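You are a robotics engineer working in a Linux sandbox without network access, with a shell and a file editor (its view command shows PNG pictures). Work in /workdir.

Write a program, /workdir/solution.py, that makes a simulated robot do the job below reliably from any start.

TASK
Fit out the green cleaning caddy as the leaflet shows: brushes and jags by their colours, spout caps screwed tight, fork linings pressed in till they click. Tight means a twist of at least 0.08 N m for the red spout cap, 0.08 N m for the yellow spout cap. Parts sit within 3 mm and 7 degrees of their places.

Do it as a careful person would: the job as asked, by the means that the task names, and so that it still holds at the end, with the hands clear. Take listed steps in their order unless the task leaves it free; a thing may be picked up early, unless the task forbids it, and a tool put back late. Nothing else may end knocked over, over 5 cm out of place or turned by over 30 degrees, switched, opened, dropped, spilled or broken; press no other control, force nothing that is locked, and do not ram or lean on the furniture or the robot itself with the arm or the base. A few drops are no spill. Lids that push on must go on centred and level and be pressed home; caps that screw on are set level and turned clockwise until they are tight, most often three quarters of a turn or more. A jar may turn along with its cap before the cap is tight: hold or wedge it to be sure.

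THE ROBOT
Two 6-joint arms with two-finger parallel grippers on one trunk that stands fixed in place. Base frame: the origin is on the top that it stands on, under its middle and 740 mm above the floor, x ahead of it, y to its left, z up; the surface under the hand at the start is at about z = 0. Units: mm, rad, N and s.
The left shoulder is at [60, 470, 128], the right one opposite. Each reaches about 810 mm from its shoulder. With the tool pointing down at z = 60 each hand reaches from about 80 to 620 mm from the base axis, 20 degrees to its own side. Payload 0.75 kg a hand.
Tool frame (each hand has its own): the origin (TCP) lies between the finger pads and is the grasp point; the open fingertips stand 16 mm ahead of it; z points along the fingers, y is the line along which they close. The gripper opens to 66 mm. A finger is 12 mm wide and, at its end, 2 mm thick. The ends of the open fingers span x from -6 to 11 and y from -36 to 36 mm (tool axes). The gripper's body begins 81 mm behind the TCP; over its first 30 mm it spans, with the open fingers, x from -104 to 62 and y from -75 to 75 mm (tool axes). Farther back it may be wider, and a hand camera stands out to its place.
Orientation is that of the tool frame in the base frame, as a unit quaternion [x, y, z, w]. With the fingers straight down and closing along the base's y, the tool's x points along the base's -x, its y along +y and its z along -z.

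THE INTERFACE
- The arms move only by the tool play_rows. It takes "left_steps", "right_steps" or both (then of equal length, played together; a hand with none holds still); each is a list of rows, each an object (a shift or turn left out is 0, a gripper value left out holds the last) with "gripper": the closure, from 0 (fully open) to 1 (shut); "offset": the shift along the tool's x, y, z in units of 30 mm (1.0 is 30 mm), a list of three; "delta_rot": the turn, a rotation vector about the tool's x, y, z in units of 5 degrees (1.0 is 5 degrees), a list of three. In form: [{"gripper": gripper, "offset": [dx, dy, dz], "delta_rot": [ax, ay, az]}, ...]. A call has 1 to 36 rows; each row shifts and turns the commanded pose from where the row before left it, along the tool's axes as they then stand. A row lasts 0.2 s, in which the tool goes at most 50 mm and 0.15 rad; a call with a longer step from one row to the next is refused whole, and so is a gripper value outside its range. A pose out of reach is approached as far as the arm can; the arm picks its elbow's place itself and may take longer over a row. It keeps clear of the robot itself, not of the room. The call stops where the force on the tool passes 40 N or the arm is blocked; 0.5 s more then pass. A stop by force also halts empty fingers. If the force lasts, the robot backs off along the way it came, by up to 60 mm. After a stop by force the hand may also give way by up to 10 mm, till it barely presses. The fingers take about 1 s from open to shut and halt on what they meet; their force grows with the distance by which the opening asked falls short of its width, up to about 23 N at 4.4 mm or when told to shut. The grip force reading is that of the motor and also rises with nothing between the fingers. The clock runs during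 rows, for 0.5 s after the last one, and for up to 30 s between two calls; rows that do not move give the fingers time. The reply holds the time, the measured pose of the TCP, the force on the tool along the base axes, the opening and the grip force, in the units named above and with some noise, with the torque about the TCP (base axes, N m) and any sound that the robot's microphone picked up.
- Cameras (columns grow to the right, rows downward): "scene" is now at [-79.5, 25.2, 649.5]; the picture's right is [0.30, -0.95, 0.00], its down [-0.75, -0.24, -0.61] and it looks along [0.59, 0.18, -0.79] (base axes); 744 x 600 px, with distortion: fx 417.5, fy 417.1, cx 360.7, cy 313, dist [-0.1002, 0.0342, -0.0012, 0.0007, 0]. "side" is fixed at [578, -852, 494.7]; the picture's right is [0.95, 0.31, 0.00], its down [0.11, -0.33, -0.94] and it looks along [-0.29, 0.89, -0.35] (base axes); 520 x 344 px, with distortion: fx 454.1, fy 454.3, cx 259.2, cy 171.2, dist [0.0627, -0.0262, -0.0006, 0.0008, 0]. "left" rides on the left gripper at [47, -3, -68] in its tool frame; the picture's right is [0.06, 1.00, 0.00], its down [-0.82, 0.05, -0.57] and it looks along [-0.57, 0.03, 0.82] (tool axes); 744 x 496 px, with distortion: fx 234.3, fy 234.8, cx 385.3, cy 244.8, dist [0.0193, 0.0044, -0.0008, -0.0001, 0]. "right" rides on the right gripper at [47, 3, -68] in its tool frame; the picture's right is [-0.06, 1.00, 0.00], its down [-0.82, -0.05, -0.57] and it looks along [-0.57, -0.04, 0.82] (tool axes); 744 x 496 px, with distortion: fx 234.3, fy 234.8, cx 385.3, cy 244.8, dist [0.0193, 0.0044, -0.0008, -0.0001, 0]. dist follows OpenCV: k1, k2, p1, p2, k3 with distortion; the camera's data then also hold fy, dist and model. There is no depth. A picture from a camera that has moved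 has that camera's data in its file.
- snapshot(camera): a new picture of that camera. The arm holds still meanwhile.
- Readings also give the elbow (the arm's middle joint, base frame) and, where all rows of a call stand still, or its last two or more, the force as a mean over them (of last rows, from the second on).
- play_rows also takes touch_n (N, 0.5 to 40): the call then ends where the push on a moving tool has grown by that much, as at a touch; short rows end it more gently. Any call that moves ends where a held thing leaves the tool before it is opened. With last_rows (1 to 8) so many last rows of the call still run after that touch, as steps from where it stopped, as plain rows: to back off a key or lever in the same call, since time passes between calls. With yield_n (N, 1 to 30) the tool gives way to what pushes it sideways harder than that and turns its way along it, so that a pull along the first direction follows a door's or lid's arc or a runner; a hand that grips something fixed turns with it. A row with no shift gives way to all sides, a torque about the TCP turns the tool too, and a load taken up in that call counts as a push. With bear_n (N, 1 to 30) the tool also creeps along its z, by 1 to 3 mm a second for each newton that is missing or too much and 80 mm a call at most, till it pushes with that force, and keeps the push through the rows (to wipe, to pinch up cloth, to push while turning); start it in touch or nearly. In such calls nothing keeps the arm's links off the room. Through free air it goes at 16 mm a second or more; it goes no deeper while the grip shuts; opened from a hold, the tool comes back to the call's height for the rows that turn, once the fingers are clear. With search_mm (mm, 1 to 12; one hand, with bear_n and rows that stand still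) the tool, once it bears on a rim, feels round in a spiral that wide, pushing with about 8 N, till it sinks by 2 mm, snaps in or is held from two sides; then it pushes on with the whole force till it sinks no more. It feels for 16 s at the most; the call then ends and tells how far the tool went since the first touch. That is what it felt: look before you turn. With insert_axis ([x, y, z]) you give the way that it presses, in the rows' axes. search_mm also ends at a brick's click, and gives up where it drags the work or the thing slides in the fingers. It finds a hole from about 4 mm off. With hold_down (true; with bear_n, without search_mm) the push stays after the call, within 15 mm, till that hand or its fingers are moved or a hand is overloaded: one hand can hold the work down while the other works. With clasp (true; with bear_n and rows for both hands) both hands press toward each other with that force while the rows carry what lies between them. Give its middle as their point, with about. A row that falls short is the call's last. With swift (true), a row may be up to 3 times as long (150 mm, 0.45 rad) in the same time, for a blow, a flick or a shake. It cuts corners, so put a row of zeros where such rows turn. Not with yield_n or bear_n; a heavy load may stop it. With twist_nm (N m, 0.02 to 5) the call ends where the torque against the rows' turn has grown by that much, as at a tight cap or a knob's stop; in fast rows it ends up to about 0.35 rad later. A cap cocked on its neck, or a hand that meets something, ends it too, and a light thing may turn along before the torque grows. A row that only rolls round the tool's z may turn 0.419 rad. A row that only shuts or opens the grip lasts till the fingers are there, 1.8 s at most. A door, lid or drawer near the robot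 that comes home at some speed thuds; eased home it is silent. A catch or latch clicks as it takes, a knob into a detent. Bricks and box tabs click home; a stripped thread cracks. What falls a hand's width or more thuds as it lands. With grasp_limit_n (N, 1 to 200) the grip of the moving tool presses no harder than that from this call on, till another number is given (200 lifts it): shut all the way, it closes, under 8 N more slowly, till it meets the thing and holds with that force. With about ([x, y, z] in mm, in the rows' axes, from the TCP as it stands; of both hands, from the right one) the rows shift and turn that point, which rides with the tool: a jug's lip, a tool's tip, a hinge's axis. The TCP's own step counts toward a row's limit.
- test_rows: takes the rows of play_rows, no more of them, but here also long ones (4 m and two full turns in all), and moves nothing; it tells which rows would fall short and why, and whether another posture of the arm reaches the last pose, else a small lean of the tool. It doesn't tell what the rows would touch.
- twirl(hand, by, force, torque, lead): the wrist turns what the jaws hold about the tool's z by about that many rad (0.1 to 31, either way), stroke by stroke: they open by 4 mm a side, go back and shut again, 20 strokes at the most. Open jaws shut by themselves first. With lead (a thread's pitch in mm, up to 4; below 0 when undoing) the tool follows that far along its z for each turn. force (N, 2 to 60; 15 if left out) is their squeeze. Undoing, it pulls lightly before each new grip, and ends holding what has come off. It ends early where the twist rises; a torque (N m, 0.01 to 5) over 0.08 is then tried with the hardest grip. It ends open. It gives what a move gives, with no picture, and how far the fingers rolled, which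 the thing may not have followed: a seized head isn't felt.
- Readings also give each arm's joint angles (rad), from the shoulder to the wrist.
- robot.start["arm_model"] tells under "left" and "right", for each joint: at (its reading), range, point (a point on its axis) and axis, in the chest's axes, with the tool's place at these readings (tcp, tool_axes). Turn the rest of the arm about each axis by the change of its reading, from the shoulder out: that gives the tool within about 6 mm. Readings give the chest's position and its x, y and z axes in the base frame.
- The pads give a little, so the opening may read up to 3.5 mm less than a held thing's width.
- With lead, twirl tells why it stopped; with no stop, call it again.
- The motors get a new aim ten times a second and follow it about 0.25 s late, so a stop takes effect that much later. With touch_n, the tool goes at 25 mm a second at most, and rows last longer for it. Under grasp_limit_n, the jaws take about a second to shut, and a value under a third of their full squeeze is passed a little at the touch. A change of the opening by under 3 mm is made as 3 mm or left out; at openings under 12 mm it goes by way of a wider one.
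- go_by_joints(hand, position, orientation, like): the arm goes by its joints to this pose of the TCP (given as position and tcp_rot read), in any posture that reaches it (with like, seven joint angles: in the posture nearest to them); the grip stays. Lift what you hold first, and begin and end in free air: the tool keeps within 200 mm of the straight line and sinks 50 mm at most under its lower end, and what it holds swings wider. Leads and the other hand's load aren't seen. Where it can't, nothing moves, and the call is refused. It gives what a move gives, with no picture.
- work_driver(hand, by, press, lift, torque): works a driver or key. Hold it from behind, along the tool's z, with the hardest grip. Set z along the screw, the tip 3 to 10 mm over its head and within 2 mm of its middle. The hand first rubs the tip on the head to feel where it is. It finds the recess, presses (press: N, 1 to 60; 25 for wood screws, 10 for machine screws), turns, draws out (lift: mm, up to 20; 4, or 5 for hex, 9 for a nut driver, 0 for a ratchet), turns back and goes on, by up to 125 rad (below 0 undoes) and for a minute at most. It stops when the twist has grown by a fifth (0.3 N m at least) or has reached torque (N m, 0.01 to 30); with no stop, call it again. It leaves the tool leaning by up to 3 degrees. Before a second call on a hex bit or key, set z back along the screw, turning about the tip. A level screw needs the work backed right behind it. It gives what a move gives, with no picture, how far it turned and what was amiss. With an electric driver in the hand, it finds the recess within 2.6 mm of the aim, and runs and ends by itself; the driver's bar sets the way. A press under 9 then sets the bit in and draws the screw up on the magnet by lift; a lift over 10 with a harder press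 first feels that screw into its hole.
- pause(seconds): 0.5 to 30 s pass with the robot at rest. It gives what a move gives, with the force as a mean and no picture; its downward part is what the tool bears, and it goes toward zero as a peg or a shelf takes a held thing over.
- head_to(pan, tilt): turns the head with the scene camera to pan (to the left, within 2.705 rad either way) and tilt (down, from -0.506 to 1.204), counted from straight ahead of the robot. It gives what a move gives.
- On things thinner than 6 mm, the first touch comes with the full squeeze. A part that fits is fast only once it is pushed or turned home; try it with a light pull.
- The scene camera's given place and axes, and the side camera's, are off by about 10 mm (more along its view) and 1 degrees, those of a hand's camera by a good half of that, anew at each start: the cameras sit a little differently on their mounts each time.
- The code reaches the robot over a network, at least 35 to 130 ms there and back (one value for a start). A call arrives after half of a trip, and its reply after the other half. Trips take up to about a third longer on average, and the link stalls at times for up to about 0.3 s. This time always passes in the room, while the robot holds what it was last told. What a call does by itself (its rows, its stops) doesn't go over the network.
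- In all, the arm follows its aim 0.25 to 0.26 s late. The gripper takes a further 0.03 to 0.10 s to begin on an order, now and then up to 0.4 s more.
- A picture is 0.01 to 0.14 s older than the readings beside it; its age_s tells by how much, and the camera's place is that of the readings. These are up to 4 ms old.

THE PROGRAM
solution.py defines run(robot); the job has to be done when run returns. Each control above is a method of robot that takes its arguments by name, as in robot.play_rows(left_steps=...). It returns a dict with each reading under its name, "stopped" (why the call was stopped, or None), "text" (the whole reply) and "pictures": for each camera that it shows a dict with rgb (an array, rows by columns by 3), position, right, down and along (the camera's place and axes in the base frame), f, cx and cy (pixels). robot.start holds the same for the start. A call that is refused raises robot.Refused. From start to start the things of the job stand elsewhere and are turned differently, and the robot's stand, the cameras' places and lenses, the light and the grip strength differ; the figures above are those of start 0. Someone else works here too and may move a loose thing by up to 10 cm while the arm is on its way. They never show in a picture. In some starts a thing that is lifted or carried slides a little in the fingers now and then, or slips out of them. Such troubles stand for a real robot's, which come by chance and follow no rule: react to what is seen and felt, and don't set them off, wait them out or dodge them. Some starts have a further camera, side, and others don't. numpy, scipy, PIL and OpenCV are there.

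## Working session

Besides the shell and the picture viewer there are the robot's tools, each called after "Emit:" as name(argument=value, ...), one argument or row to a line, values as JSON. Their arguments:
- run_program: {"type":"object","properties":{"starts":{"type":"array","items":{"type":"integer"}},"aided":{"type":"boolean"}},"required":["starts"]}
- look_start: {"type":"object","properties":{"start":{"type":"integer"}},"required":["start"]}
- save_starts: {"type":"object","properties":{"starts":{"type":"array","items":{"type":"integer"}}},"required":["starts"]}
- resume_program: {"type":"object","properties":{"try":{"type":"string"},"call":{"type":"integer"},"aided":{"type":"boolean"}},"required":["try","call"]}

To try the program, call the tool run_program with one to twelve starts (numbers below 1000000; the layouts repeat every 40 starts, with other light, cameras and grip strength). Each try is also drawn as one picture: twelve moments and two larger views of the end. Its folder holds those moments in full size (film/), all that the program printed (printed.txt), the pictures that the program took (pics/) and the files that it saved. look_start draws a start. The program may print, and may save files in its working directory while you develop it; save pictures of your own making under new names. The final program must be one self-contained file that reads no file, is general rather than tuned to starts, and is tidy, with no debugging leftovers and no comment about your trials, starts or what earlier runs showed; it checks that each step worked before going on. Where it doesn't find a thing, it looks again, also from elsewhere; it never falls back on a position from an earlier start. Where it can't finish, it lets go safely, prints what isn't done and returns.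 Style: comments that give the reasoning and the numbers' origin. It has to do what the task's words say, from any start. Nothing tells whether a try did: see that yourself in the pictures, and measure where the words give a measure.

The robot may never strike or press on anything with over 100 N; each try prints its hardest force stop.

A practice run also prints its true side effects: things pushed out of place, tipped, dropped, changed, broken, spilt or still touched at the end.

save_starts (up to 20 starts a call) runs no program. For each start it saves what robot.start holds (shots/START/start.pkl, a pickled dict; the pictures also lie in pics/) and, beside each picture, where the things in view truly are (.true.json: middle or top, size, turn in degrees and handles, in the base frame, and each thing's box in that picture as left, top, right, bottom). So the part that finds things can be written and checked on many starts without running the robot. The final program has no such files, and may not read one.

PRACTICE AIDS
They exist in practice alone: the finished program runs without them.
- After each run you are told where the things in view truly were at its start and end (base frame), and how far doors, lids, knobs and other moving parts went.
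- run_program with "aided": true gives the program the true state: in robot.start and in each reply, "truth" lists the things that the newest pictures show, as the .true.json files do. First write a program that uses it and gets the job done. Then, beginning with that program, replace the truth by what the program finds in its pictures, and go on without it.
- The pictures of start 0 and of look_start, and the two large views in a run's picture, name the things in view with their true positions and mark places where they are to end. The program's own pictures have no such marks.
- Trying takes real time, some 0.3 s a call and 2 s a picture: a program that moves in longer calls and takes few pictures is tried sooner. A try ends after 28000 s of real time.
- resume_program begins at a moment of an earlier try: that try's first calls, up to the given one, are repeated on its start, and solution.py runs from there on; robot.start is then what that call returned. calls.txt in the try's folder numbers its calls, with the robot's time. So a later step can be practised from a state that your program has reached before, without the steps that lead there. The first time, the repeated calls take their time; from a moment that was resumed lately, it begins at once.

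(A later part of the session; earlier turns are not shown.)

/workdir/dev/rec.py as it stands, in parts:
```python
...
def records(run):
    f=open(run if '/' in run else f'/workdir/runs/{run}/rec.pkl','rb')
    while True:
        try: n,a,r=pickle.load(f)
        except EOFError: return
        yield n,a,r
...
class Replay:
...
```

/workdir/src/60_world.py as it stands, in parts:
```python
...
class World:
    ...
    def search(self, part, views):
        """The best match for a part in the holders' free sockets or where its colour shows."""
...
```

View /workdir/runs/021_start54/film.png

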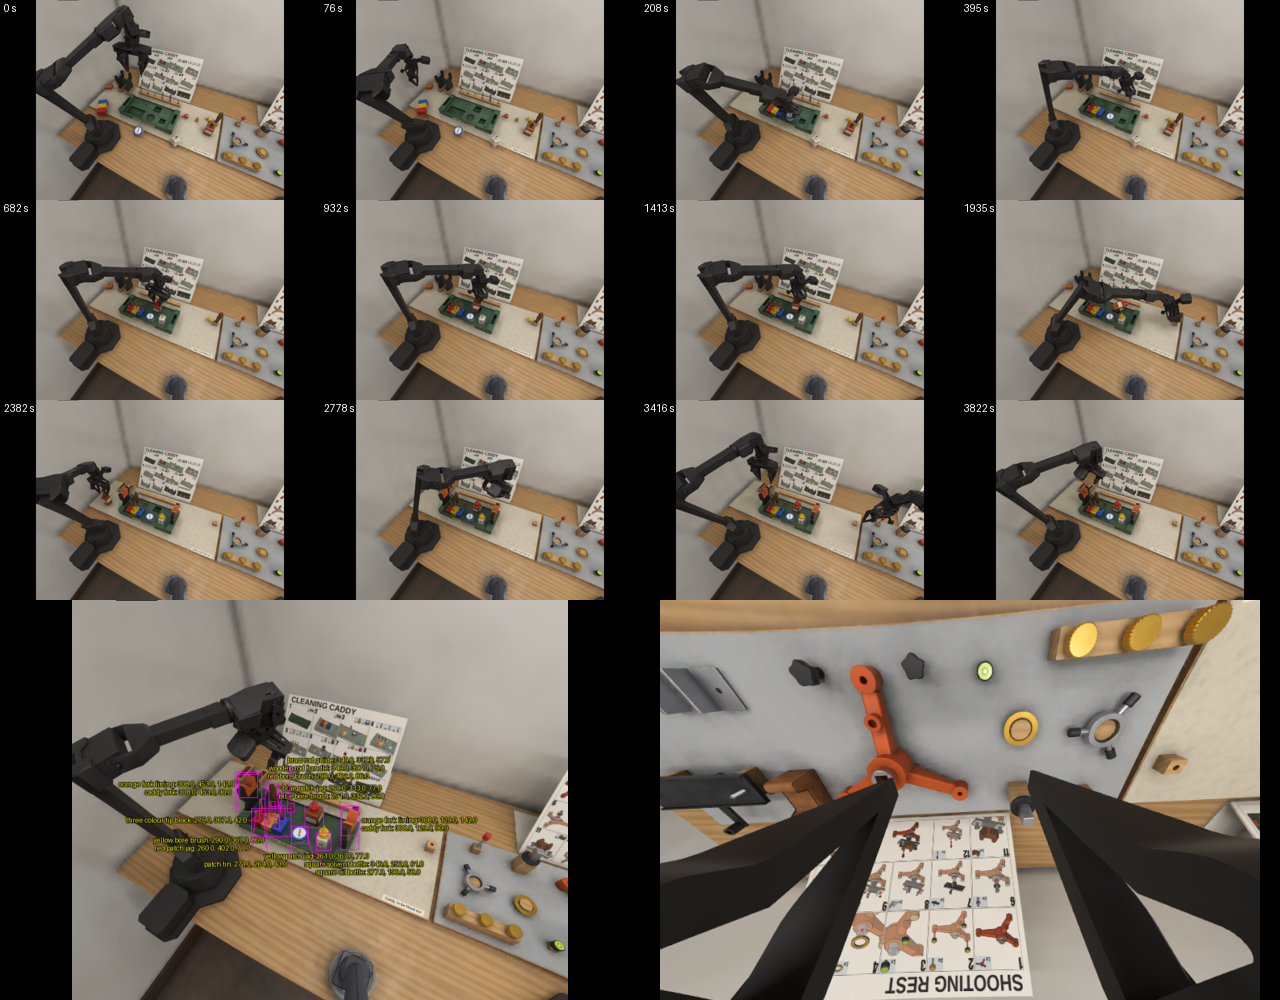

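```bash
cd /workdir/dev; cat lg.sh; awk '/===== red cap/{f=1} f{print; n++} n>130{exit}' ../runs/021_start54/log.txt | cut -c1-170 | grep -v "^ *[0-9]* *\(play_rows\|test_rows\|snapshot\|go_by\)" | head -130
```

```text
#!/bin/sh
# usage: lg.sh 'pattern' run...
p="$1"; shift
for r in "$@"; do echo "## $r"; grep -E "^ *[0-9]+ +[0-9.]+ .*($p)" /workdir/runs/$r/log.txt | sed -E 's/^ *([0-9]+) +[0-9.]+ +([0-9]+ )? */\1 /' | cut -c1-${W:-130}; done
 435  516.7    35 ===== red cap
 435  516.7    36 pick red cap left 5.9 (393.9,71.6,34.2 t0.3 a98 y-64.3) (0, 0, 10) 48.7 skew0
 439  522.1    36   trim 0.83 53 [ 0.32 -0.28  0.06] [-0.05 -0.01 -0.01] 0.01
 439  522.1    36   confirm red cap 0.91 (381.1,79.5,25.2 t88.0 a115 y115.2)
 439  522.1    36   together 3 0.92 (381.3,79.1,24.0 t88.6 a115 y115.3)
 439  522.1    36 pick red cap left 5.0 (392.5,70.4,33.7 t1.4 a113 y-64.3) (0, 0, 10) 48.7 skew0
 444  527.6    36   at part [1.2 0.1 0.5 | 0.1 -0.0 -0.2]
 445  527.6    36   trim 0.75 52 [ 0.18 -0.2   0.1 ] [-0.08  0.02  0.01] 0.00
 445  527.6    36   confirm red cap 0.81 (380.7,79.9,25.0 t88.1 a114 y114.9)
 445  527.6    36   together 3 0.89 (380.8,79.6,25.7 t88.8 a115 y115.4)
 445  527.6    36   shifted [0.8 -0.2 -1.7 | -0.0 -0.2 -0.1]
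 447  530.2    36   shut 25.8 of 26.7 [1.2 0.3 -0.3 | -0.1 0.3 -0.2]
 449  531.9    36 carry False (255.7,-5.2,25.5 t90.0 a14 y-165.0) (262.1,-3.5,36.8 t0.3 a14 y-165.0)
 452  536.7    36   trim 0.90 46 [-0.07  0.33  0.31] [ 0.17 -0.12  0.03] -0.01
 452  536.7    36   grip 0.83 0.84 [-1.5 0.1 -0.9 | 0.0 -2.2 -0.1] [-1.1 0.1 -1.6 | 0.2 -3.4 -0.2]
 458  542.0    36   released [-0.5 1.0 -0.7 | -0.2 -0.2 -0.2]
 461  544.1    37   trim 0.82 62 [-0.07  0.97  0.03] [0.18 0.03 0.08] -0.10
 461  544.1    37   confirm red cap 0.88 (268.3,-2.8,24.6 t89.5 a14 y-165.8)
 461  544.1    37 pick red cap left 2.5 (272.0,-0.8,31.8 t30.5 a-164 y14.6) (0, 0, 10) 48.7 skew0
 465  551.9    37   trim 1.00 32 [ 0.06 -0.06 -0.1 ] [-0.01 -0.03  0.  ] -0.00
 465  551.9    37   confirm red cap 0.96 (267.9,-2.7,24.1 t87.8 a14 y-165.9)
 465  551.9    37   together 2 0.94 (267.8,-2.8,24.1 t87.9 a14 y-165.9)
 465  551.9    37 pick red cap left 1.9 (272.8,-0.2,29.0 t43.0 a-162 y14.4) (0, 0, 10) 48.7 skew0
 467  553.5    37   trim 0.97 31 [ 0.02 -0.2  -0.24] [-0.03 -0.05  0.02] -0.00
 467  553.5    37   confirm red cap 0.93 (268.1,-2.9,24.9 t87.5 a14 y-165.9)
 467  553.5    37   together 3 0.93 (267.8,-3.0,24.4 t87.8 a14 y-166.0)
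 467  553.5    37 pick red cap left 2.1 (272.7,-0.3,29.3 t43.1 a-159 y14.4) (0, 0, 10) 48.7 skew0
 472  559.1    37   at part [-0.7 0.6 0.2 | 0.2 0.1 0.0]
 473  559.1    37   trim 0.00 0 [0. 0. 0.] [0. 0. 0.] 0.00
 473  559.1    37   confirm red cap 0.93 (268.2,-2.7,25.3 t87.5 a14 y-165.9)
 473  559.1    37   together 3 0.94 (268.1,-2.7,25.2 t87.6 a14 y-165.9)
 473  559.1    37   shifted [0.3 0.1 -0.8 | 0.1 -0.3 -0.1]
 476  562.4    37   shut 25.8 of 26.7 [0.3 0.2 -0.3 | 0.2 0.4 -0.2]
 478  564.2    37 carry True (352.4,253.0,96.8 t0.0 a0 y60.4) (350.1,249.1,115.8 t44.6 a60 y60.4)
 481  569.4    37   trim 0.98 130 [0.1  0.27 0.51] [-0.13 -0.07 -0.05] -0.01
 481  569.4    37   grip 0.90 0.90 [0.1 0.1 -0.6 | 0.1 -1.8 -0.1] [0.1 0.1 -0.7 | -0.0 -1.9 -0.1]
 481  569.4    37   host 0.85 270 [-0.32  0.88  0.28] [-0.54  0.35  0.07]
 484  572.8    37     feel r0.0 level 7.5 [-0.53  0.02  6.61] [ 0.3 -0.7  1.8]
 485  573.8    37     feel r0.0 level 5.5 [-0.24  0.    5.09] [0.2 0.5 1.6]
 486  574.8    37     feel r0.0 level 3.4 [-0.06  0.28  3.46] [ 0.2 -0.3  1.3]
 487  575.8    37     feel r0.0 level 0.9 [-0.28  0.33  0.13] [0.  0.1 1.8]
 488  576.8    37     feel r0.0 level -1.0 [-0.45  0.59 -1.19] [ 0.3 -1.5  1.4]
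 489  577.7    37     feel r0.0 level -3.4 [ 0.63  1.02 -1.78] [-0.3  0.   4.8]
 490  579.1    37     feel r1.0 level -3.0 [ 0.35  0.81 -1.85] [ 1.2 -0.2  2.7]
 490  579.1    37   down True [0.4 0.8 -1.8 | -0.1 -0.1 0.0] [ 1.2 -0.2  2.7]
 492  581.0    37   released [0.4 0.1 -0.3 | -0.2 0.3 0.2]
 495  583.0    38   trim 0.99 184 [ 0.34 -0.32  0.26] [-0.08  0.   -0.1 ] 0.01
 495  583.0    38   inspect 0.88 [-0.7 -1.7 -1.0 | -0.4 0.3 5.6] (347.6,250.2,116.1 t1.1 a60 y65.9)
 499  588.5    38   trim 1.00 249 [ 0.1  -0.22  0.03] [0.1  0.02 0.02] 0.00
 499  588.5    38   host 0.98 62 [-0.58 -0.72 -0.29] [ 0.34 -0.37  0.55]
 502  610.5    38   twirl 4.99 3 [4.9 -3.5 -2.2 | 1.0 0.4 -105.2] [0.03, 0.13, 0.02] 41.2 
 506  637.3    38   twirl 4.99 3 [2.2 0.3 -0.7 | -0.3 -0.5 -105.1] [0.06, 0.08, -0.01] 40.5 
 512  681.5 STOP twirl the twist at the wrist rose to the torque asked for
 512  681.5    38   twirl 3.54 5 [0.4 -0.2 -1.5 | -0.3 -0.6 31.0] [-0.01, 0.05, 0.03] 41.0 
 520  709.4 STOP twirl the grip shut on nothing
 520  709.4    38   twirl 1.40 2 [11.5 5.5 0.8 | 1.3 -0.8 -86.1] [-0.06, -0.05, -0.03] 0.0 
 524  713.7    38 SETBACK the red cap does not get tight
 524  713.7    38 pick red cap left 0.3 (355.3,253.4,117.1 t0.6 a-123 y-29.3) (0, 0, 10) 48.7 skew0
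 527  717.7    38   trim 1.00 255 [ 0.02 -0.37  0.18] [0.09 0.04 0.01] 0.00
 527  717.7    39   confirm red cap 0.71 (338.5,245.3,127.6 t12.6 a-120 y-20.0) lean
 527  717.7    39 pick red cap left 0.4 (341.9,245.5,127.0 t12.6 a59 y-110.2) (0, 0, 10) 48.7 skew0
 530  722.2    39   trim 0.97 266 [ 0.23 -0.14 -0.16] [ 0.1  -0.04 -0.05] 0.04
 530  722.2    39   confirm red cap 0.63 (341.2,243.0,113.0 t0.5 a35 y-1.3)
 530  722.2    39 pick red cap left 0.8 (342.8,241.3,111.9 t14.5 a59 y-121.0) (0, 0, 10) 48.7 skew0
 532  724.0    39   trim 0.96 272 [0.13 0.15 0.04] [ 0.08 -0.05 -0.05] 0.03
 532  724.0    39   confirm red cap 0.88 (341.1,243.5,114.4 t1.0 a-33 y-0.9)
 532  724.0    39   together 2 0.86 (341.1,243.6,115.2 t1.6 a-37 y-2.1)
 532  724.0    40 pick red cap left 0.4 (348.4,247.3,115.2 t1.6 a142 y13.3) (0, 0, 10) 48.7 skew0
 535  729.1    40   trim 0.99 330 [-0.21 -0.45  0.06] [ 0.04  0.02 -0.02] 0.00
 535  729.1    40   confirm red cap 0.90 (341.1,243.6,115.0 t5.6 a-136 y-4.0)
 535  729.1    40   together 3 0.89 (340.8,243.4,115.8 t6.8 a-137 y-0.8)
 535  729.1    40 pick red cap left -0.6 (348.2,247.1,116.1 t6.8 a42 y14.5) (0, 0, 10) 48.7 skew0
 540  734.9    40   at part [0.8 0.6 1.3 | 0.1 -0.1 0.1]
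 541  734.9    40   trim 0.91 129 [-0.02 -0.11  0.08] [-0.02 -0.06 -0.  ] 0.04
 541  734.9    40   confirm red cap 0.89 (340.8,243.3,115.9 t7.2 a-138 y-0.7)
 541  734.9    40   together 3 0.90 (340.7,243.2,116.1 t7.2 a-138 y-0.7)
 541  734.9    40   shifted [0.2 -0.1 -0.3 | -0.1 -0.3 0.0]
 543  737.3    40   shut 25.8 of 26.7 [-0.1 0.5 0.2 | 0.1 0.2 0.0]
 545  739.2    40 carry True (351.4,253.5,96.8 t0.2 a95 y-44.0) (353.6,251.5,117.0 t0.1 a-157 y-44.0)
 548  742.2    40   trim 0.99 146 [-0.04 -0.1  -0.01] [ 0.11  0.05 -0.02] -0.00
 548  742.2    40   grip 0.83 0.80 [0.2 0.1 0.2 | 0.2 0.3 -0.0] [-1.3 0.3 2.7 | 0.8 4.8 -0.1]
 548  742.2    40   host 0.27 23 [0.58 0.1  0.17] [-0.05  0.31 -0.32]
 552  746.6    40     feel r0.0 level 18.7 [ 1.2  -0.91 16.57] [-1.9  2.   6.6]
 553  748.0    40     feel r1.0 level 19.9 [ 0.47 -0.21 16.65] [ 2.5 -1.2  3.4]
 554  749.4    40     feel r1.7 level 19.6 [ 1.75 -1.81 16.75] [-2.1  1.2  4.4]
 555  750.8    40     feel r2.4 level 19.8 [ 0.04  1.3  16.61] [1.2 0.  2.6]
 556  752.2    40     feel r3.1 level 19.2 [ 1.89 -3.02 16.77] [-1.4 -1.   6. ]
 557  753.6    40     feel r3.8 level 20.1 [ 0.33  2.65 16.69] [0.1 2.3 4.2]
 558  755.0    40     feel r4.5 level 20.1 [ 2.78 -4.25 16.65] [-0.3 -1.7  2.9]
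 559  756.4    40     feel r5.2 level 19.7 [-3.14  0.84 17.12] [-0.4  1.2  3.4]
 561  758.0    40     feel r5.8 level 19.4 [ 1.21 -7.24 17.09] [-2.2 -3.7  5.2]
 563  759.9    40     feel r6.5 level 19.9 [-3.2   1.37 16.1 ] [-2.   3.3  5.5]
 565  761.7    40     feel r7.2 level 20.6 [ 4.63 -1.82 14.94] [ 1.6 -3.4  1.7]
 567  763.8    40     feel r7.9 level 19.6 [-3.06  4.25 16.85] [-0.6  3.1  5.2]
 569  766.1    40     feel r8.6 level 20.1 [ 6.18 -3.08 14.53] [ 2.2 -3.5  2.9]
 570  767.1    40     feel r0.0 level 19.1 [ 5.33 -3.01 14.63] [ 2.1 -2.2  1.4]
 571  768.5    40     feel r1.0 level 17.9 [ 4.33 -1.81 14.9 ] [ 2.7 -1.9  2.1]
 572  769.9    40     feel r1.7 level 17.1 [ 6.23 -3.75 14.18] [-0.2 -1.9  6.2]
 573  771.4    40     feel r2.4 level 18.1 [ 4.97 -2.16 14.78] [ 2.  -1.   2.7]
 574  772.8    40     feel r3.1 level 17.5 [ 6.82 -4.53 13.91] [ 0.7 -2.1  5.6]
 575  774.2    40     feel r3.8 level 18.2 [ 4.47 -1.62 14.71] [-0.1  1.4  2. ]
 576  775.6    40     feel r4.5 level 17.3 [ 7.07 -5.05 13.48] [ 2.3 -4.1  6. ]
 577  777.0    40     feel r5.2 level 18.2 [ 3.92 -0.9  15.23] [-0.6  3.2  1. ]
 579  778.7    40     feel r5.8 level 16.9 [ 8.   -5.48 13.36] [ 1.5 -3.8  4.3]
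 581  780.7    40     feel r6.5 level 17.0 [ 4.14 -1.43 14.66] [0.1 2.  6.9]
 583  782.6    40     feel r7.2 level 18.3 [ 9.49 -5.98 13.23] [ 2.9 -3.7  2.1]
 584  783.6    40     feel r0.0 level 16.6 [ 5.75 -3.87 14.21] [ 4.2 -3.7  4.1]
 585  785.0    40     feel r1.0 level 16.6 [ 5.58 -3.19 14.22] [ 3.1 -1.1  2.8]
 586  786.4    40     feel r1.7 level 16.1 [ 6.18 -3.57 13.78] [-0.1  0.1  5.3]
 587  787.8    40     feel r2.4 level 16.7 [ 5.07 -2.14 14.39] [2.7 0.7 5.7]
 588  789.2    40     feel r3.1 level 17.4 [ 6.67 -4.76 13.6 ] [-0.1 -1.5  4.9]
 589  790.5    40     feel r3.8 level 17.9 [ 4.67 -2.24 14.65] [1.1 1.3 2.2]
 590  791.9    40     feel r4.5 level 17.0 [ 7.42 -5.02 13.48] [-0.2 -2.1  4.2]
 591  793.3    40     feel r5.2 level 17.1 [ 3.82 -1.39 14.64] [0.5 2.  2.4]
 593  795.0    40     feel r5.8 level 16.4 [ 8.08 -6.68 12.94] [ 2.7 -4.5  3.8]
 594  796.0    40     feel r0.0 level 16.2 [ 5.98 -4.5  13.87] [ 3.7 -1.9  3. ]
 595  797.4    40     feel r1.0 level 15.8 [ 4.6  -3.21 14.07] [ 1.6 -1.4  3.8]
 596  798.8    40     feel r1.7 level 15.7 [ 6.08 -4.36 13.63] [-1.2  0.4  4.5]
 597  800.2    40     feel r2.4 level 15.9 [ 4.09 -2.77 14.23] [ 3.  -0.8  4.4]
 598  801.6    40     feel r3.1 level 16.1 [ 7.5  -5.56 13.21] [ 0.9 -2.4  6.3]
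 599  803.0    40     feel r3.8 level 17.1 [ 4.25 -2.8  14.07] [ 2.5 -0.8  4.1]
 600  804.4    40     feel r4.5 level 17.2 [ 7.12 -5.83 13.1 ] [ 0.6 -1.2  2.9]
 601  805.8    40     feel r5.2 level 16.7 [ 3.89 -1.7  14.54] [0.9 1.1 3.4]
 603  807.4    40     feel r5.8 level 16.4 [ 8.73 -7.31 12.2 ] [ 2.1 -4.1  2.5]
 604  808.5    40     feel r0.0 level 15.1 [ 7.07 -5.85 13.01] [ 3.8 -4.3  4.5]
 605  809.9    40     feel r1.0 level 15.3 [ 5.79 -4.76 13.42] [ 3.6 -1.9  3.8]
 606  811.3    40     feel r1.7 level 15.2 [ 6.35 -4.99 13.29] [ 0.2 -0.8  4.2]
 607  812.7    40     feel r2.4 level 15.3 [ 4.5  -3.42 13.93] [1.5 0.  3.7]
 608  814.1    40     feel r3.1 level 15.2 [ 6.46 -5.86 12.92] [ 1.3 -2.8  6.2]
 609  815.4    40     feel r3.8 level 16.1 [ 3.91 -2.79 13.93] [0.7 0.6 4.2]
```

```bash
cd /workdir/dev; cat g3.py; grep -n "twirl" ../runs/021_start54/calls.txt | head -20; python3 - <<'EOF'
import pickle,rec
r=rec.Replay('021_start54')
print([a for a in dir(r) if not a.startswith('__')])
EOF
cat rec.py
```

```text
"""usage: g3.py 0171:192 ... overlay of all known parts; optional goal overlay"""
from vw import *
ims=[];L=[];z=float(os.environ.get('Z',1));n=int(os.environ.get('N',2));W=int(os.environ.get('PW',1200))
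for a in sys.argv[1:]:
    run,ks=a.split(':');ks=list(map(int,ks.split(',')));run=run[:3]+'_start'+run[3:]
    have=[d['k'] for d in states(run)];ks=[max(h for h in have if h<=k) for k in ks]
    for v in views(run,lambda d:d['k'] in ks):
        o=[Outline(v,KINDS[v.held].solid,v.tool@v.grip)] if v.held else []
        o+=[Outline(v,KINDS[nm].solid,P,[t for t in others(v) if t[1] is not P],150) for nm,P,pl in v.parts if P is not None]
        w,h=W/n/z,W/1.5/n/z;cy=248 if z<1 else 190
        ims.append(draw(v,outlines=o,f=z,crop=(372-w/2,cy-h/2,372+w/2,cy+h/2),g=.55));L.append('%s %d'%(run[:3]+run[9:],v.k))
mont(ims,n,'a',L)
502:502 610.5 s twirl
506:506 637.3 s twirl
512:512 681.5 s twirl
520:520 709.4 s twirl
1467:1467 1838.1 s twirl
1475:1475 1868.5 s twirl
1482:1482 1895.0 s twirl
1489:1489 1920.0 s twirl
['End', 'Refused', 'g', 'n', 'note', 'quiet', 'start', 't', 'truth', 'upto']
"""Recording wrapper round the robot, and a replay of such a record."""
import pickle,time,os,json,glob,numpy as np,cv2
class Rec:
    def __init__(s,robot):
        s._r=robot;s.Refused=robot.Refused;s.start=robot.start;s.n=0;s.f=open('rec.pkl','wb');s.log=open('log.txt','w');s.t=robot.start.get('t',0);s.truth=robot.start.get('truth')
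        s._put(('start',{},robot.start))
    def _put(s,x):
        n,a,r=x
        if isinstance(r,dict):
            r=dict(r);r['pictures']={c:{**p,'rgb':cv2.imencode('.png',np.ascontiguousarray(p['rgb']),[cv2.IMWRITE_PNG_COMPRESSION,1])[1]} for c,p in r.get('pictures',{}).items()}
        pickle.dump((n,a,r),s.f);s.f.flush()
    def note(s,*a): print('%4d %6.1f'%(s.n,s.t),*a,file=s.log,flush=True)
    def __getattr__(s,name):
        def f(**a):
            s.n+=1
            try: r=getattr(s._r,name)(**a)
            except s.Refused as e:
                s._put((name,a,str(e)));s.note('REFUSED',name,e);raise
            s._put((name,a,r));s.t=r.get('t',s.t);s.truth=r.get('truth',s.truth)
            if r.get('stopped'): s.note('STOP',name,r['stopped'])
            return r
        return f
def records(run):
    f=open(run if '/' in run else f'/workdir/runs/{run}/rec.pkl','rb')
    while True:
        try: n,a,r=pickle.load(f)
        except EOFError: return
        yield n,a,r
def decode(r):
    if isinstance(r,dict):
        for p in r['pictures'].values(): p['rgb']=cv2.imdecode(p['rgb'],1)
    return r
class Replay:
    class Refused(Exception): pass
    class End(BaseException): pass
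    def __init__(s,run,upto=10**9):
        s.g=records(run);s.start=decode(next(s.g)[2]);s.n=0;s.t=0;s.truth=s.start.get('truth');s.upto=upto;s.quiet=False
    def note(s,*a):
        if not s.quiet: print('%4d %6.1f'%(s.n,s.t),*a)
    def __getattr__(s,name):
        def f(**a):
            s.n+=1
            x=next(s.g,None)
            if x is None or s.n>s.upto: raise s.End()
            if x[0]!=name: print('diverged at',s.n,name,x[0]);raise s.End()
            if isinstance(x[2],str): raise s.Refused(x[2])
            r=decode(x[2]);s.t=r.get('t',s.t);s.truth=r.get('truth',s.truth)
            if r.get('stopped'): s.note('STOP',name,r['stopped'])
            return r
        return f
```

```bash
cd /workdir/dev; Z=1.3 N=3 python3 g3.py 02154:495,499,527,530,532,548
```

```text
(no output)
```

View /workdir/pics/a.png

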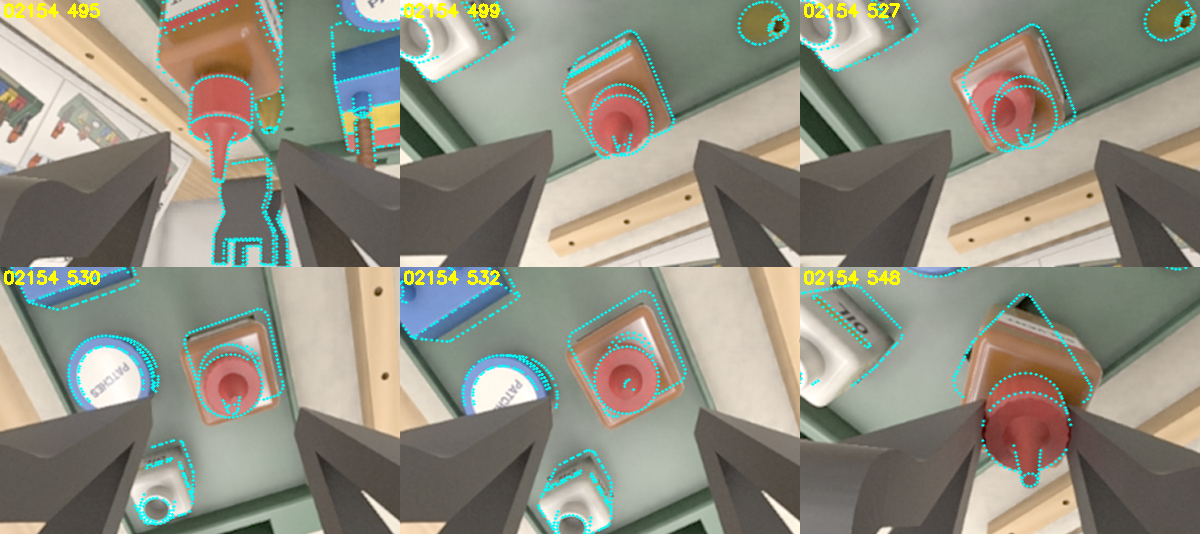

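```bash
cd /workdir/dev; python3 - <<'EOF'
import rec
for i,(n,a,r) in enumerate(rec.records('021_start54')):
    if 499<i<526:
        t=[x for x in r.get('truth',[]) if 'solvent' in x['name'] or 'cap' in x['name']] if isinstance(r,dict) else ''
        print(i,n,{k:v for k,v in a.items() if 'steps' not in k and k not in('position','orientation','like')},r.get('left_position'),r.get('left_contact_force'),r.get('left_grip_width'),r.get('heard'),[(x['centre'],x['tilt']) for x in t])
        if n=='twirl': print('    ',r['text'][:420].replace('\n',' | '))
    if i>530: break
EOF
```

```text
500 test_rows {} None None None None [([347.0, 250.0, 61.0], 0)]
501 play_rows {} [347.6, 250.4, 116.3] [0.2, -0.3, 1.2] 48.3 None [([347.0, 250.0, 61.0], 0)]
502 twirl {'hand': 'left', 'by': 5.0, 'force': 15, 'torque': 0.18, 'lead': 3.0} [351.9, 248.2, 114.0] [0.9, -1.0, 1.1] 41.2 None [([348.0, 250.0, 61.0], 0)]
     t: 610.5 | left_position: [351.9, 248.2, 114.0] | left_tcp_rot: [0.967, 0.252, 0.022, -0.017] | left_contact_force: [0.9, -1.0, 1.1] | left_mean force: [1.08, -0.53, 1.04] | left_ft_torque: [0.03, 0.13, 0.02] | left_grip_width: 41.2 | left_grasp_force: 0.0 | left_joint angles: [0.679, 0.091, 0.0, 1.848, -0.059, 1.203, -1.932] | left_elbow: [127.1, 416.2, 421.1] | right_position: [286.6, -446.7, 268.0] | right_tcp_rot: [0.031, 0.999, -0.01
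503 go_by_joints {'hand': 'left'} [351.6, 248.4, 114.0] [-1.5, 0.6, -1.3] 41.2 None [([348.0, 250.0, 61.0], 0)]
504 test_rows {} None None None None [([348.0, 250.0, 61.0], 0)]
505 play_rows {} [348.1, 251.1, 115.3] [2.8, -3.0, -0.6] 41.2 None [([348.0, 250.0, 61.0], 0)]
506 twirl {'hand': 'left', 'by': 5.0, 'force': 15, 'torque': 0.18, 'lead': 3.0} [349.0, 252.3, 114.5] [-0.8, -0.1, -0.7] 40.5 None [([347.0, 251.0, 61.0], 0)]
     t: 637.3 | left_position: [349.0, 252.3, 114.5] | left_tcp_rot: [0.967, 0.253, 0.015, -0.007] | left_contact_force: [-0.8, -0.1, -0.7] | left_mean force: [-0.78, 0.6, -0.25] | left_ft_torque: [0.06, 0.08, -0.01] | left_grip_width: 40.5 | left_grasp_force: 0.0 | left_joint angles: [0.663, 0.072, 0.0, 1.871, -0.035, 1.19, -1.955] | left_elbow: [123.8, 420.1, 423.0] | right_position: [286.6, -446.7, 268.0] | right_tcp_rot: [0.031, 0.999, -0.
507 go_by_joints {'hand': 'left'} [349.1, 252.3, 114.5] [-0.4, 0.7, -0.5] 40.5 None [([347.0, 251.0, 61.0], 0)]
508 test_rows {} None None None None [([347.0, 251.0, 61.0], 0)]
509 play_rows {} [348.8, 251.2, 114.8] [-3.0, 2.2, -1.8] 40.5 None [([347.0, 251.0, 61.0], 0)]
510 play_rows {} [347.5, 250.3, 113.6] [3.6, -3.1, 0.1] 40.5 None [([347.0, 251.0, 61.0], 0)]
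511 play_rows {} [348.3, 251.3, 113.5] [-0.7, -0.3, -1.1] 40.5 None [([347.0, 251.0, 61.0], 0)]
512 twirl {'hand': 'left', 'by': 5.0, 'force': 15, 'torque': 0.18, 'lead': 3.0} [348.8, 250.9, 112.6] [-0.2, -0.7, 0.5] 41.0 None [([348.0, 250.0, 61.0], 0)]
     t: 681.5 | left_position: [348.8, 250.9, 112.6] | left_tcp_rot: [0.127, 0.992, 0.016, 0.015] | left_contact_force: [-0.2, -0.7, 0.5] | left_mean force: [0.51, -0.49, 0.21] | left_ft_torque: [-0.01, 0.05, 0.03] | left_grip_width: 41.0 | left_grasp_force: 0.0 | left_joint angles: [0.674, 0.075, 0.0, 1.873, -0.047, 1.185, 0.436] | left_elbow: [124.1, 419.1, 422.9] | right_position: [286.6, -446.7, 268.0] | right_tcp_rot: [0.031, 0.999, -0.01
513 go_by_joints {'hand': 'left'} [348.5, 251.1, 112.6] [-1.1, 0.6, -0.9] 41.0 None [([348.0, 250.0, 61.0], 0)]
514 test_rows {} None None None None [([348.0, 250.0, 61.0], 0)]
515 play_rows {} [348.9, 250.3, 115.3] [-0.8, 0.7, 0.1] 41.0 None [([348.0, 250.0, 61.0], 0)]
516 play_rows {} [348.0, 250.9, 113.1] [3.5, -2.6, 0.7] 41.0 None [([348.0, 250.0, 61.0], 0)]
517 play_rows {} [347.9, 251.0, 113.2] [0.2, 0.9, -2.5] 41.0 None [([348.0, 250.0, 61.0], 0)]
518 play_rows {} [348.4, 250.4, 114.7] [-0.9, 0.7, -1.3] 41.0 None [([348.0, 250.0, 61.0], 0)]
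519 play_rows {} [347.3, 251.3, 112.8] [2.0, -2.1, -0.7] 41.0 None [([348.0, 250.0, 61.0], 0)]
520 twirl {'hand': 'left', 'by': 5.0, 'force': 15, 'torque': 0.18, 'lead': 3.0} [358.6, 256.8, 115.0] [-0.1, 1.4, 2.1] 0.0 None [([346.0, 247.0, 67.0], 7)]
     t: 709.4 | left_position: [358.6, 256.8, 115.0] | left_tcp_rot: [0.912, 0.409, 0.03, -0.007] | left_contact_force: [-0.1, 1.4, 2.1] | left_mean force: [-0.68, 2.05, 1.15] | left_ft_torque: [-0.06, -0.05, -0.03] | left_grip_width: 0.0 | left_grasp_force: 22.9 | left_joint angles: [0.651, 0.08, 0.0, 1.859, -0.063, 1.187, -1.625] | left_elbow: [126.0, 419.3, 421.9] | right_position: [286.6, -446.7, 268.0] | right_tcp_rot: [0.031, 0.999, -0.0
521 play_rows {} [357.2, 255.0, 115.0] [-0.8, 0.3, 1.1] 48.8 None [([345.0, 247.0, 68.0], 7)]
522 go_by_joints {'hand': 'left'} [356.9, 255.2, 115.0] [-0.3, 0.0, -1.7] 48.8 None [([345.0, 247.0, 68.0], 7)]
523 test_rows {} None None None None [([345.0, 247.0, 68.0], 7)]
524 play_rows {} [356.7, 254.2, 161.0] [0.7, -0.9, -2.1] 48.8 None [([345.0, 247.0, 68.0], 7)]
525 test_rows {} None None None None [([345.0, 247.0, 68.0], 7)]
```

```bash
cd /workdir/dev; cat > tw.py <<'EOF'
import glob,re,sys
for run in sys.argv[1:]:
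  for f in sorted(glob.glob(f'/workdir/runs/{run}_start*/log.txt')):
    o=[];stop=''
    for l in open(f):
        if '=====' in l and 'cap' in l: o.append('\n   '+l.split('=====')[1].split()[0][0]+':')
        if 'STOP twirl' in l: stop='T' if 'twist at' in l else 'N' if 'nothing' in l else '?'+l.split('twirl')[1][:30]
        m=re.search(r'twirl (-?[\d.]+) (\d+) \[(\S+) (\S+) (\S+) \|',l)
        if m: o.append('%s%s/%s(%.0f)'%(stop,m.group(1),m.group(2),(float(m.group(3))**2+float(m.group(4))**2)**.5));stop=''
    print(f.split('/')[3],' '.join(o).replace('\n   ','  '))
EOF
python3 tw.py 018 019 021
```

```text
018_start1 
018_start12 
018_start13 
018_start16 
018_start17 
018_start22 
018_start23   y: 4.99/3(1) 4.99/3(4) T2.93/4(2) T0.35/2(2)
018_start3 
018_start38 
018_start39   r: 4.99/3(3) 4.99/3(2) T2.81/5(1) T0.42/2(1)
019_start118   r: 4.99/3(3) 4.99/3(3) T2.85/4(1) T0.23/2(2)   y: 4.99/3(2) 4.99/3(0) T3.16/4(1) T0.51/2(0)
019_start80   r: 4.99/3(1) 4.99/3(2) T2.76/4(2) T0.47/2(2)   y: 4.99/3(2) 4.99/3(3) T2.93/4(0) T0.23/2(1)
019_start81   r: 4.99/3(2) 4.99/3(3) T2.92/4(1) T0.09/2(1)   y: 4.99/3(2) 4.99/3(2) T2.93/4(1) T0.10/2(1)
019_start82   r: 4.99/3(3) 4.99/3(2) T3.23/5(1) T0.21/2(1)   y: 4.99/3(1) 4.99/3(4) T2.95/5(1) T0.21/2(0)
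019_start83   y: 4.99/3(3) 4.99/3(4) T3.04/4(1) T0.23/2(1)   r: 4.99/3(2) 4.99/3(3) T2.95/5(2) T0.31/2(2)
019_start84   r: 4.99/3(4) 4.99/3(2) T2.63/5(1) T0.09/2(1)   y: 4.99/3(2) 4.99/3(2) T2.93/5(2) T0.21/2(1)
019_start85   r: 4.99/3(2) 4.99/3(1) T2.95/4(1) T0.23/2(1)   y: 4.99/3(1) 4.99/3(0) T3.44/4(2) ? it turns too hard, or the str1.50/3(11) T0.44/2(2) T1.10/2(4)
019_start86   r: 4.99/3(3) 4.99/3(1) T3.02/4(2) T0.30/2(1)   y: 4.99/3(3) 4.99/3(2) T2.72/5(2) T0.09/2(2)
019_start87   r: 4.99/3(2) 4.99/3(3) T2.95/5(2) T0.30/2(1)   y: 4.99/3(1) 4.99/3(4) T3.25/4(2) T0.21/2(0)
019_start93   r: 4.99/3(2) 4.99/3(3) T2.90/4(1) T0.21/2(1)   y: 4.99/4(4) 4.99/3(1) T3.25/4(1) T0.42/2(0)
021_start48   r: 4.99/3(2) 4.99/3(3) T3.02/4(1) T0.21/2(2)   y: 4.99/3(2) 4.99/3(1) T3.12/4(2) T0.54/2(1)
021_start50   r: 4.99/3(1) 4.99/3(3) T3.07/3(2) T0.31/2(1)   y: 4.99/3(2) 4.99/3(1) T2.72/4(1) T0.47/2(0)
021_start51   r: 4.99/3(2) 4.99/3(2) T2.90/4(1) T0.21/2(0)   y: 4.99/3(1) 4.99/3(1) T3.02/4(1) T0.21/2(1)
021_start52   r: 4.99/3(3) 4.99/3(2) T2.63/5(1) T0.09/2(1)   y: 4.99/3(3) 4.99/3(3) T3.04/5(1) T0.21/2(1)
021_start54   r: 4.99/3(6) 4.99/3(2) T3.54/5(0) N1.40/2(13)   y: 4.99/3(1) 4.99/3(1) T1.87/3(2) T0.87/2(1)
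021_start68   r: 4.99/3(1) 4.99/3(1) T4.01/4(1) T0.58/2(1)   y: 4.99/3(3) 4.99/3(4) T3.11/4(1) T0.21/2(2)
021_start69   r: 4.99/3(2) 4.99/3(2) T2.95/4(1) T2.95/5(2) T0.80/2(1)   y: 4.99/3(0) 4.99/3(1) T3.25/4(1) T0.59/2(1)
021_start74   r: 4.99/3(3) 4.99/3(3) T3.25/5(1) T0.21/2(1)   y: 4.99/3(3) 4.99/3(1) T3.25/4(1) T0.44/2(1)
021_start79   r: 4.99/3(2) 4.99/3(2) T2.83/3(3) T0.09/2(1)   y: 4.99/3(4) 4.99/3(2) T2.81/5(1) T0.21/2(1)
021_start89   r: 4.99/3(2) 4.99/3(2) T3.16/4(1) T0.52/2(0)   y: 4.99/3(4) 4.99/3(3) T3.28/4(2) T0.52/2(3)
```

```bash
cd /workdir/dev; cat > tw2.py <<'EOF'
import rec,sys
for run in sys.argv[1:]:
  print(run)
  for i,(n,a,r) in enumerate(rec.records(run)):
    if n=='twirl' and r['stopped']:
        L=[l for l in r['text'].split('\n') if not l.startswith(('left_','right_','chest','head'))]
        print(i,L,r['left_position'],[(x['centre'],x['tilt'],x['yaw']) for x in r.get('truth',[]) if 'bottle' in x['name']])
EOF
python3 tw2.py 021_start69 021_start54 019_start85 | cut -c1-420
```

```text
021_start69
525 ['t: 694.2', 'fingers rolled: 2.95', 'strokes: 4', 'stopped: the twist at the wrist rose to the torque asked for'] [347.6, 253.2, 113.9] [([348.0, 250.0, 61.0], 0, 92.0), ([280.0, 188.0, 58.0], 0, -90.0)]
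531 ['t: 735.9', 'fingers rolled: 2.95', 'strokes: 5', 'stopped: the twist at the wrist rose to the torque asked for'] [349.2, 251.9, 116.8] [([348.0, 250.0, 61.0], 0, 91.0), ([280.0, 188.0, 58.0], 0, -90.0)]
537 ['t: 756.1', 'fingers rolled: 0.803', 'strokes: 2', 'stopped: the twist at the wrist rose to the torque asked for'] [348.6, 253.0, 116.3] [([348.0, 250.0, 61.0], 0, 89.0), ([280.0, 188.0, 58.0], 0, -90.0)]
622 ['t: 922.8', 'fingers rolled: 3.246', 'strokes: 4', 'stopped: the twist at the wrist rose to the torque asked for'] [280.0, 191.2, 108.7] [([348.0, 250.0, 61.0], 0, 89.0), ([280.0, 188.0, 58.0], 0, -92.0)]
629 ['t: 944.1', 'fingers rolled: 0.593', 'strokes: 2', 'stopped: the twist at the wrist rose to the torque asked for'] [280.1, 193.1, 110.5] [([348.0, 250.0, 61.0], 0, 89.0), ([280.0, 188.0, 58.0], 0, -90.0)]
021_start54
512 ['t: 681.5', 'fingers rolled: 3.543', 'strokes: 5', 'stopped: the twist at the wrist rose to the torque asked for'] [348.8, 250.9, 112.6] [([348.0, 250.0, 61.0], 0, 92.0), ([280.0, 188.0, 58.0], 0, -90.0)]
520 ['t: 709.4', 'fingers rolled: 1.396', 'strokes: 2', 'stopped: the grip shut on nothing'] [358.6, 256.8, 115.0] [([346.0, 247.0, 67.0], 7, 90.0), ([280.0, 188.0, 58.0], 0, -90.0)]
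1482 ['t: 1895.0', 'fingers rolled: 1.868', 'strokes: 3', 'stopped: the twist at the wrist rose to the torque asked for'] [280.3, 190.5, 104.0] [([361.0, 238.0, 68.0], 81, 0.0), ([277.0, 190.0, 58.0], 0, -91.0)]
1489 ['t: 1920.0', 'fingers rolled: 0.873', 'strokes: 2', 'stopped: the twist at the wrist rose to the torque asked for'] [280.1, 190.0, 104.3] [([361.0, 238.0, 68.0], 81, 0.0), ([277.0, 190.0, 58.0], 0, -89.0)]
019_start85
613 ['t: 815.7', 'fingers rolled: 2.95', 'strokes: 4', 'stopped: the twist at the wrist rose to the torque asked for'] [349.3, 143.8, 115.3] [([348.0, 150.0, 61.0], 0, 92.0), ([281.0, 88.0, 58.0], 0, 90.0)]
618 ['t: 833.8', 'fingers rolled: 0.227', 'strokes: 2', 'stopped: the twist at the wrist rose to the torque asked for'] [348.1, 145.3, 111.2] [([348.0, 150.0, 61.0], 0, 91.0), ([281.0, 88.0, 58.0], 0, 90.0)]
702 ['t: 1023.2', 'fingers rolled: 3.438', 'strokes: 4', 'stopped: the twist at the wrist rose to the torque asked for'] [279.7, 84.7, 102.9] [([348.0, 150.0, 61.0], 0, 91.0), ([281.0, 88.0, 58.0], 0, 90.0)]
710 ['t: 1048.3', 'fingers rolled: 1.501', 'strokes: 3', 'stopped: it turns too hard, or the strokes slip, at about 0.14 N m'] [292.7, 83.3, 115.9] [([348.0, 150.0, 61.0], 0, 91.0), ([281.0, 88.0, 58.0], 0, 90.0)]
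718 ['t: 1073.2', 'fingers rolled: 0.436', 'strokes: 2', 'stopped: the twist at the wrist rose to the torque asked for'] [280.6, 81.9, 110.2] [([348.0, 150.0, 61.0], 0, 91.0), ([280.0, 88.0, 58.0], 0, 89.0)]
723 ['t: 1112.0', 'fingers rolled: 1.1', 'strokes: 2', 'stopped: the twist at the wrist rose to the torque asked for'] [281.8, 79.6, 113.5] [([348.0, 150.0, 61.0], 0, 91.0), ([281.0, 88.0, 58.0], 0, 89.0)]
```

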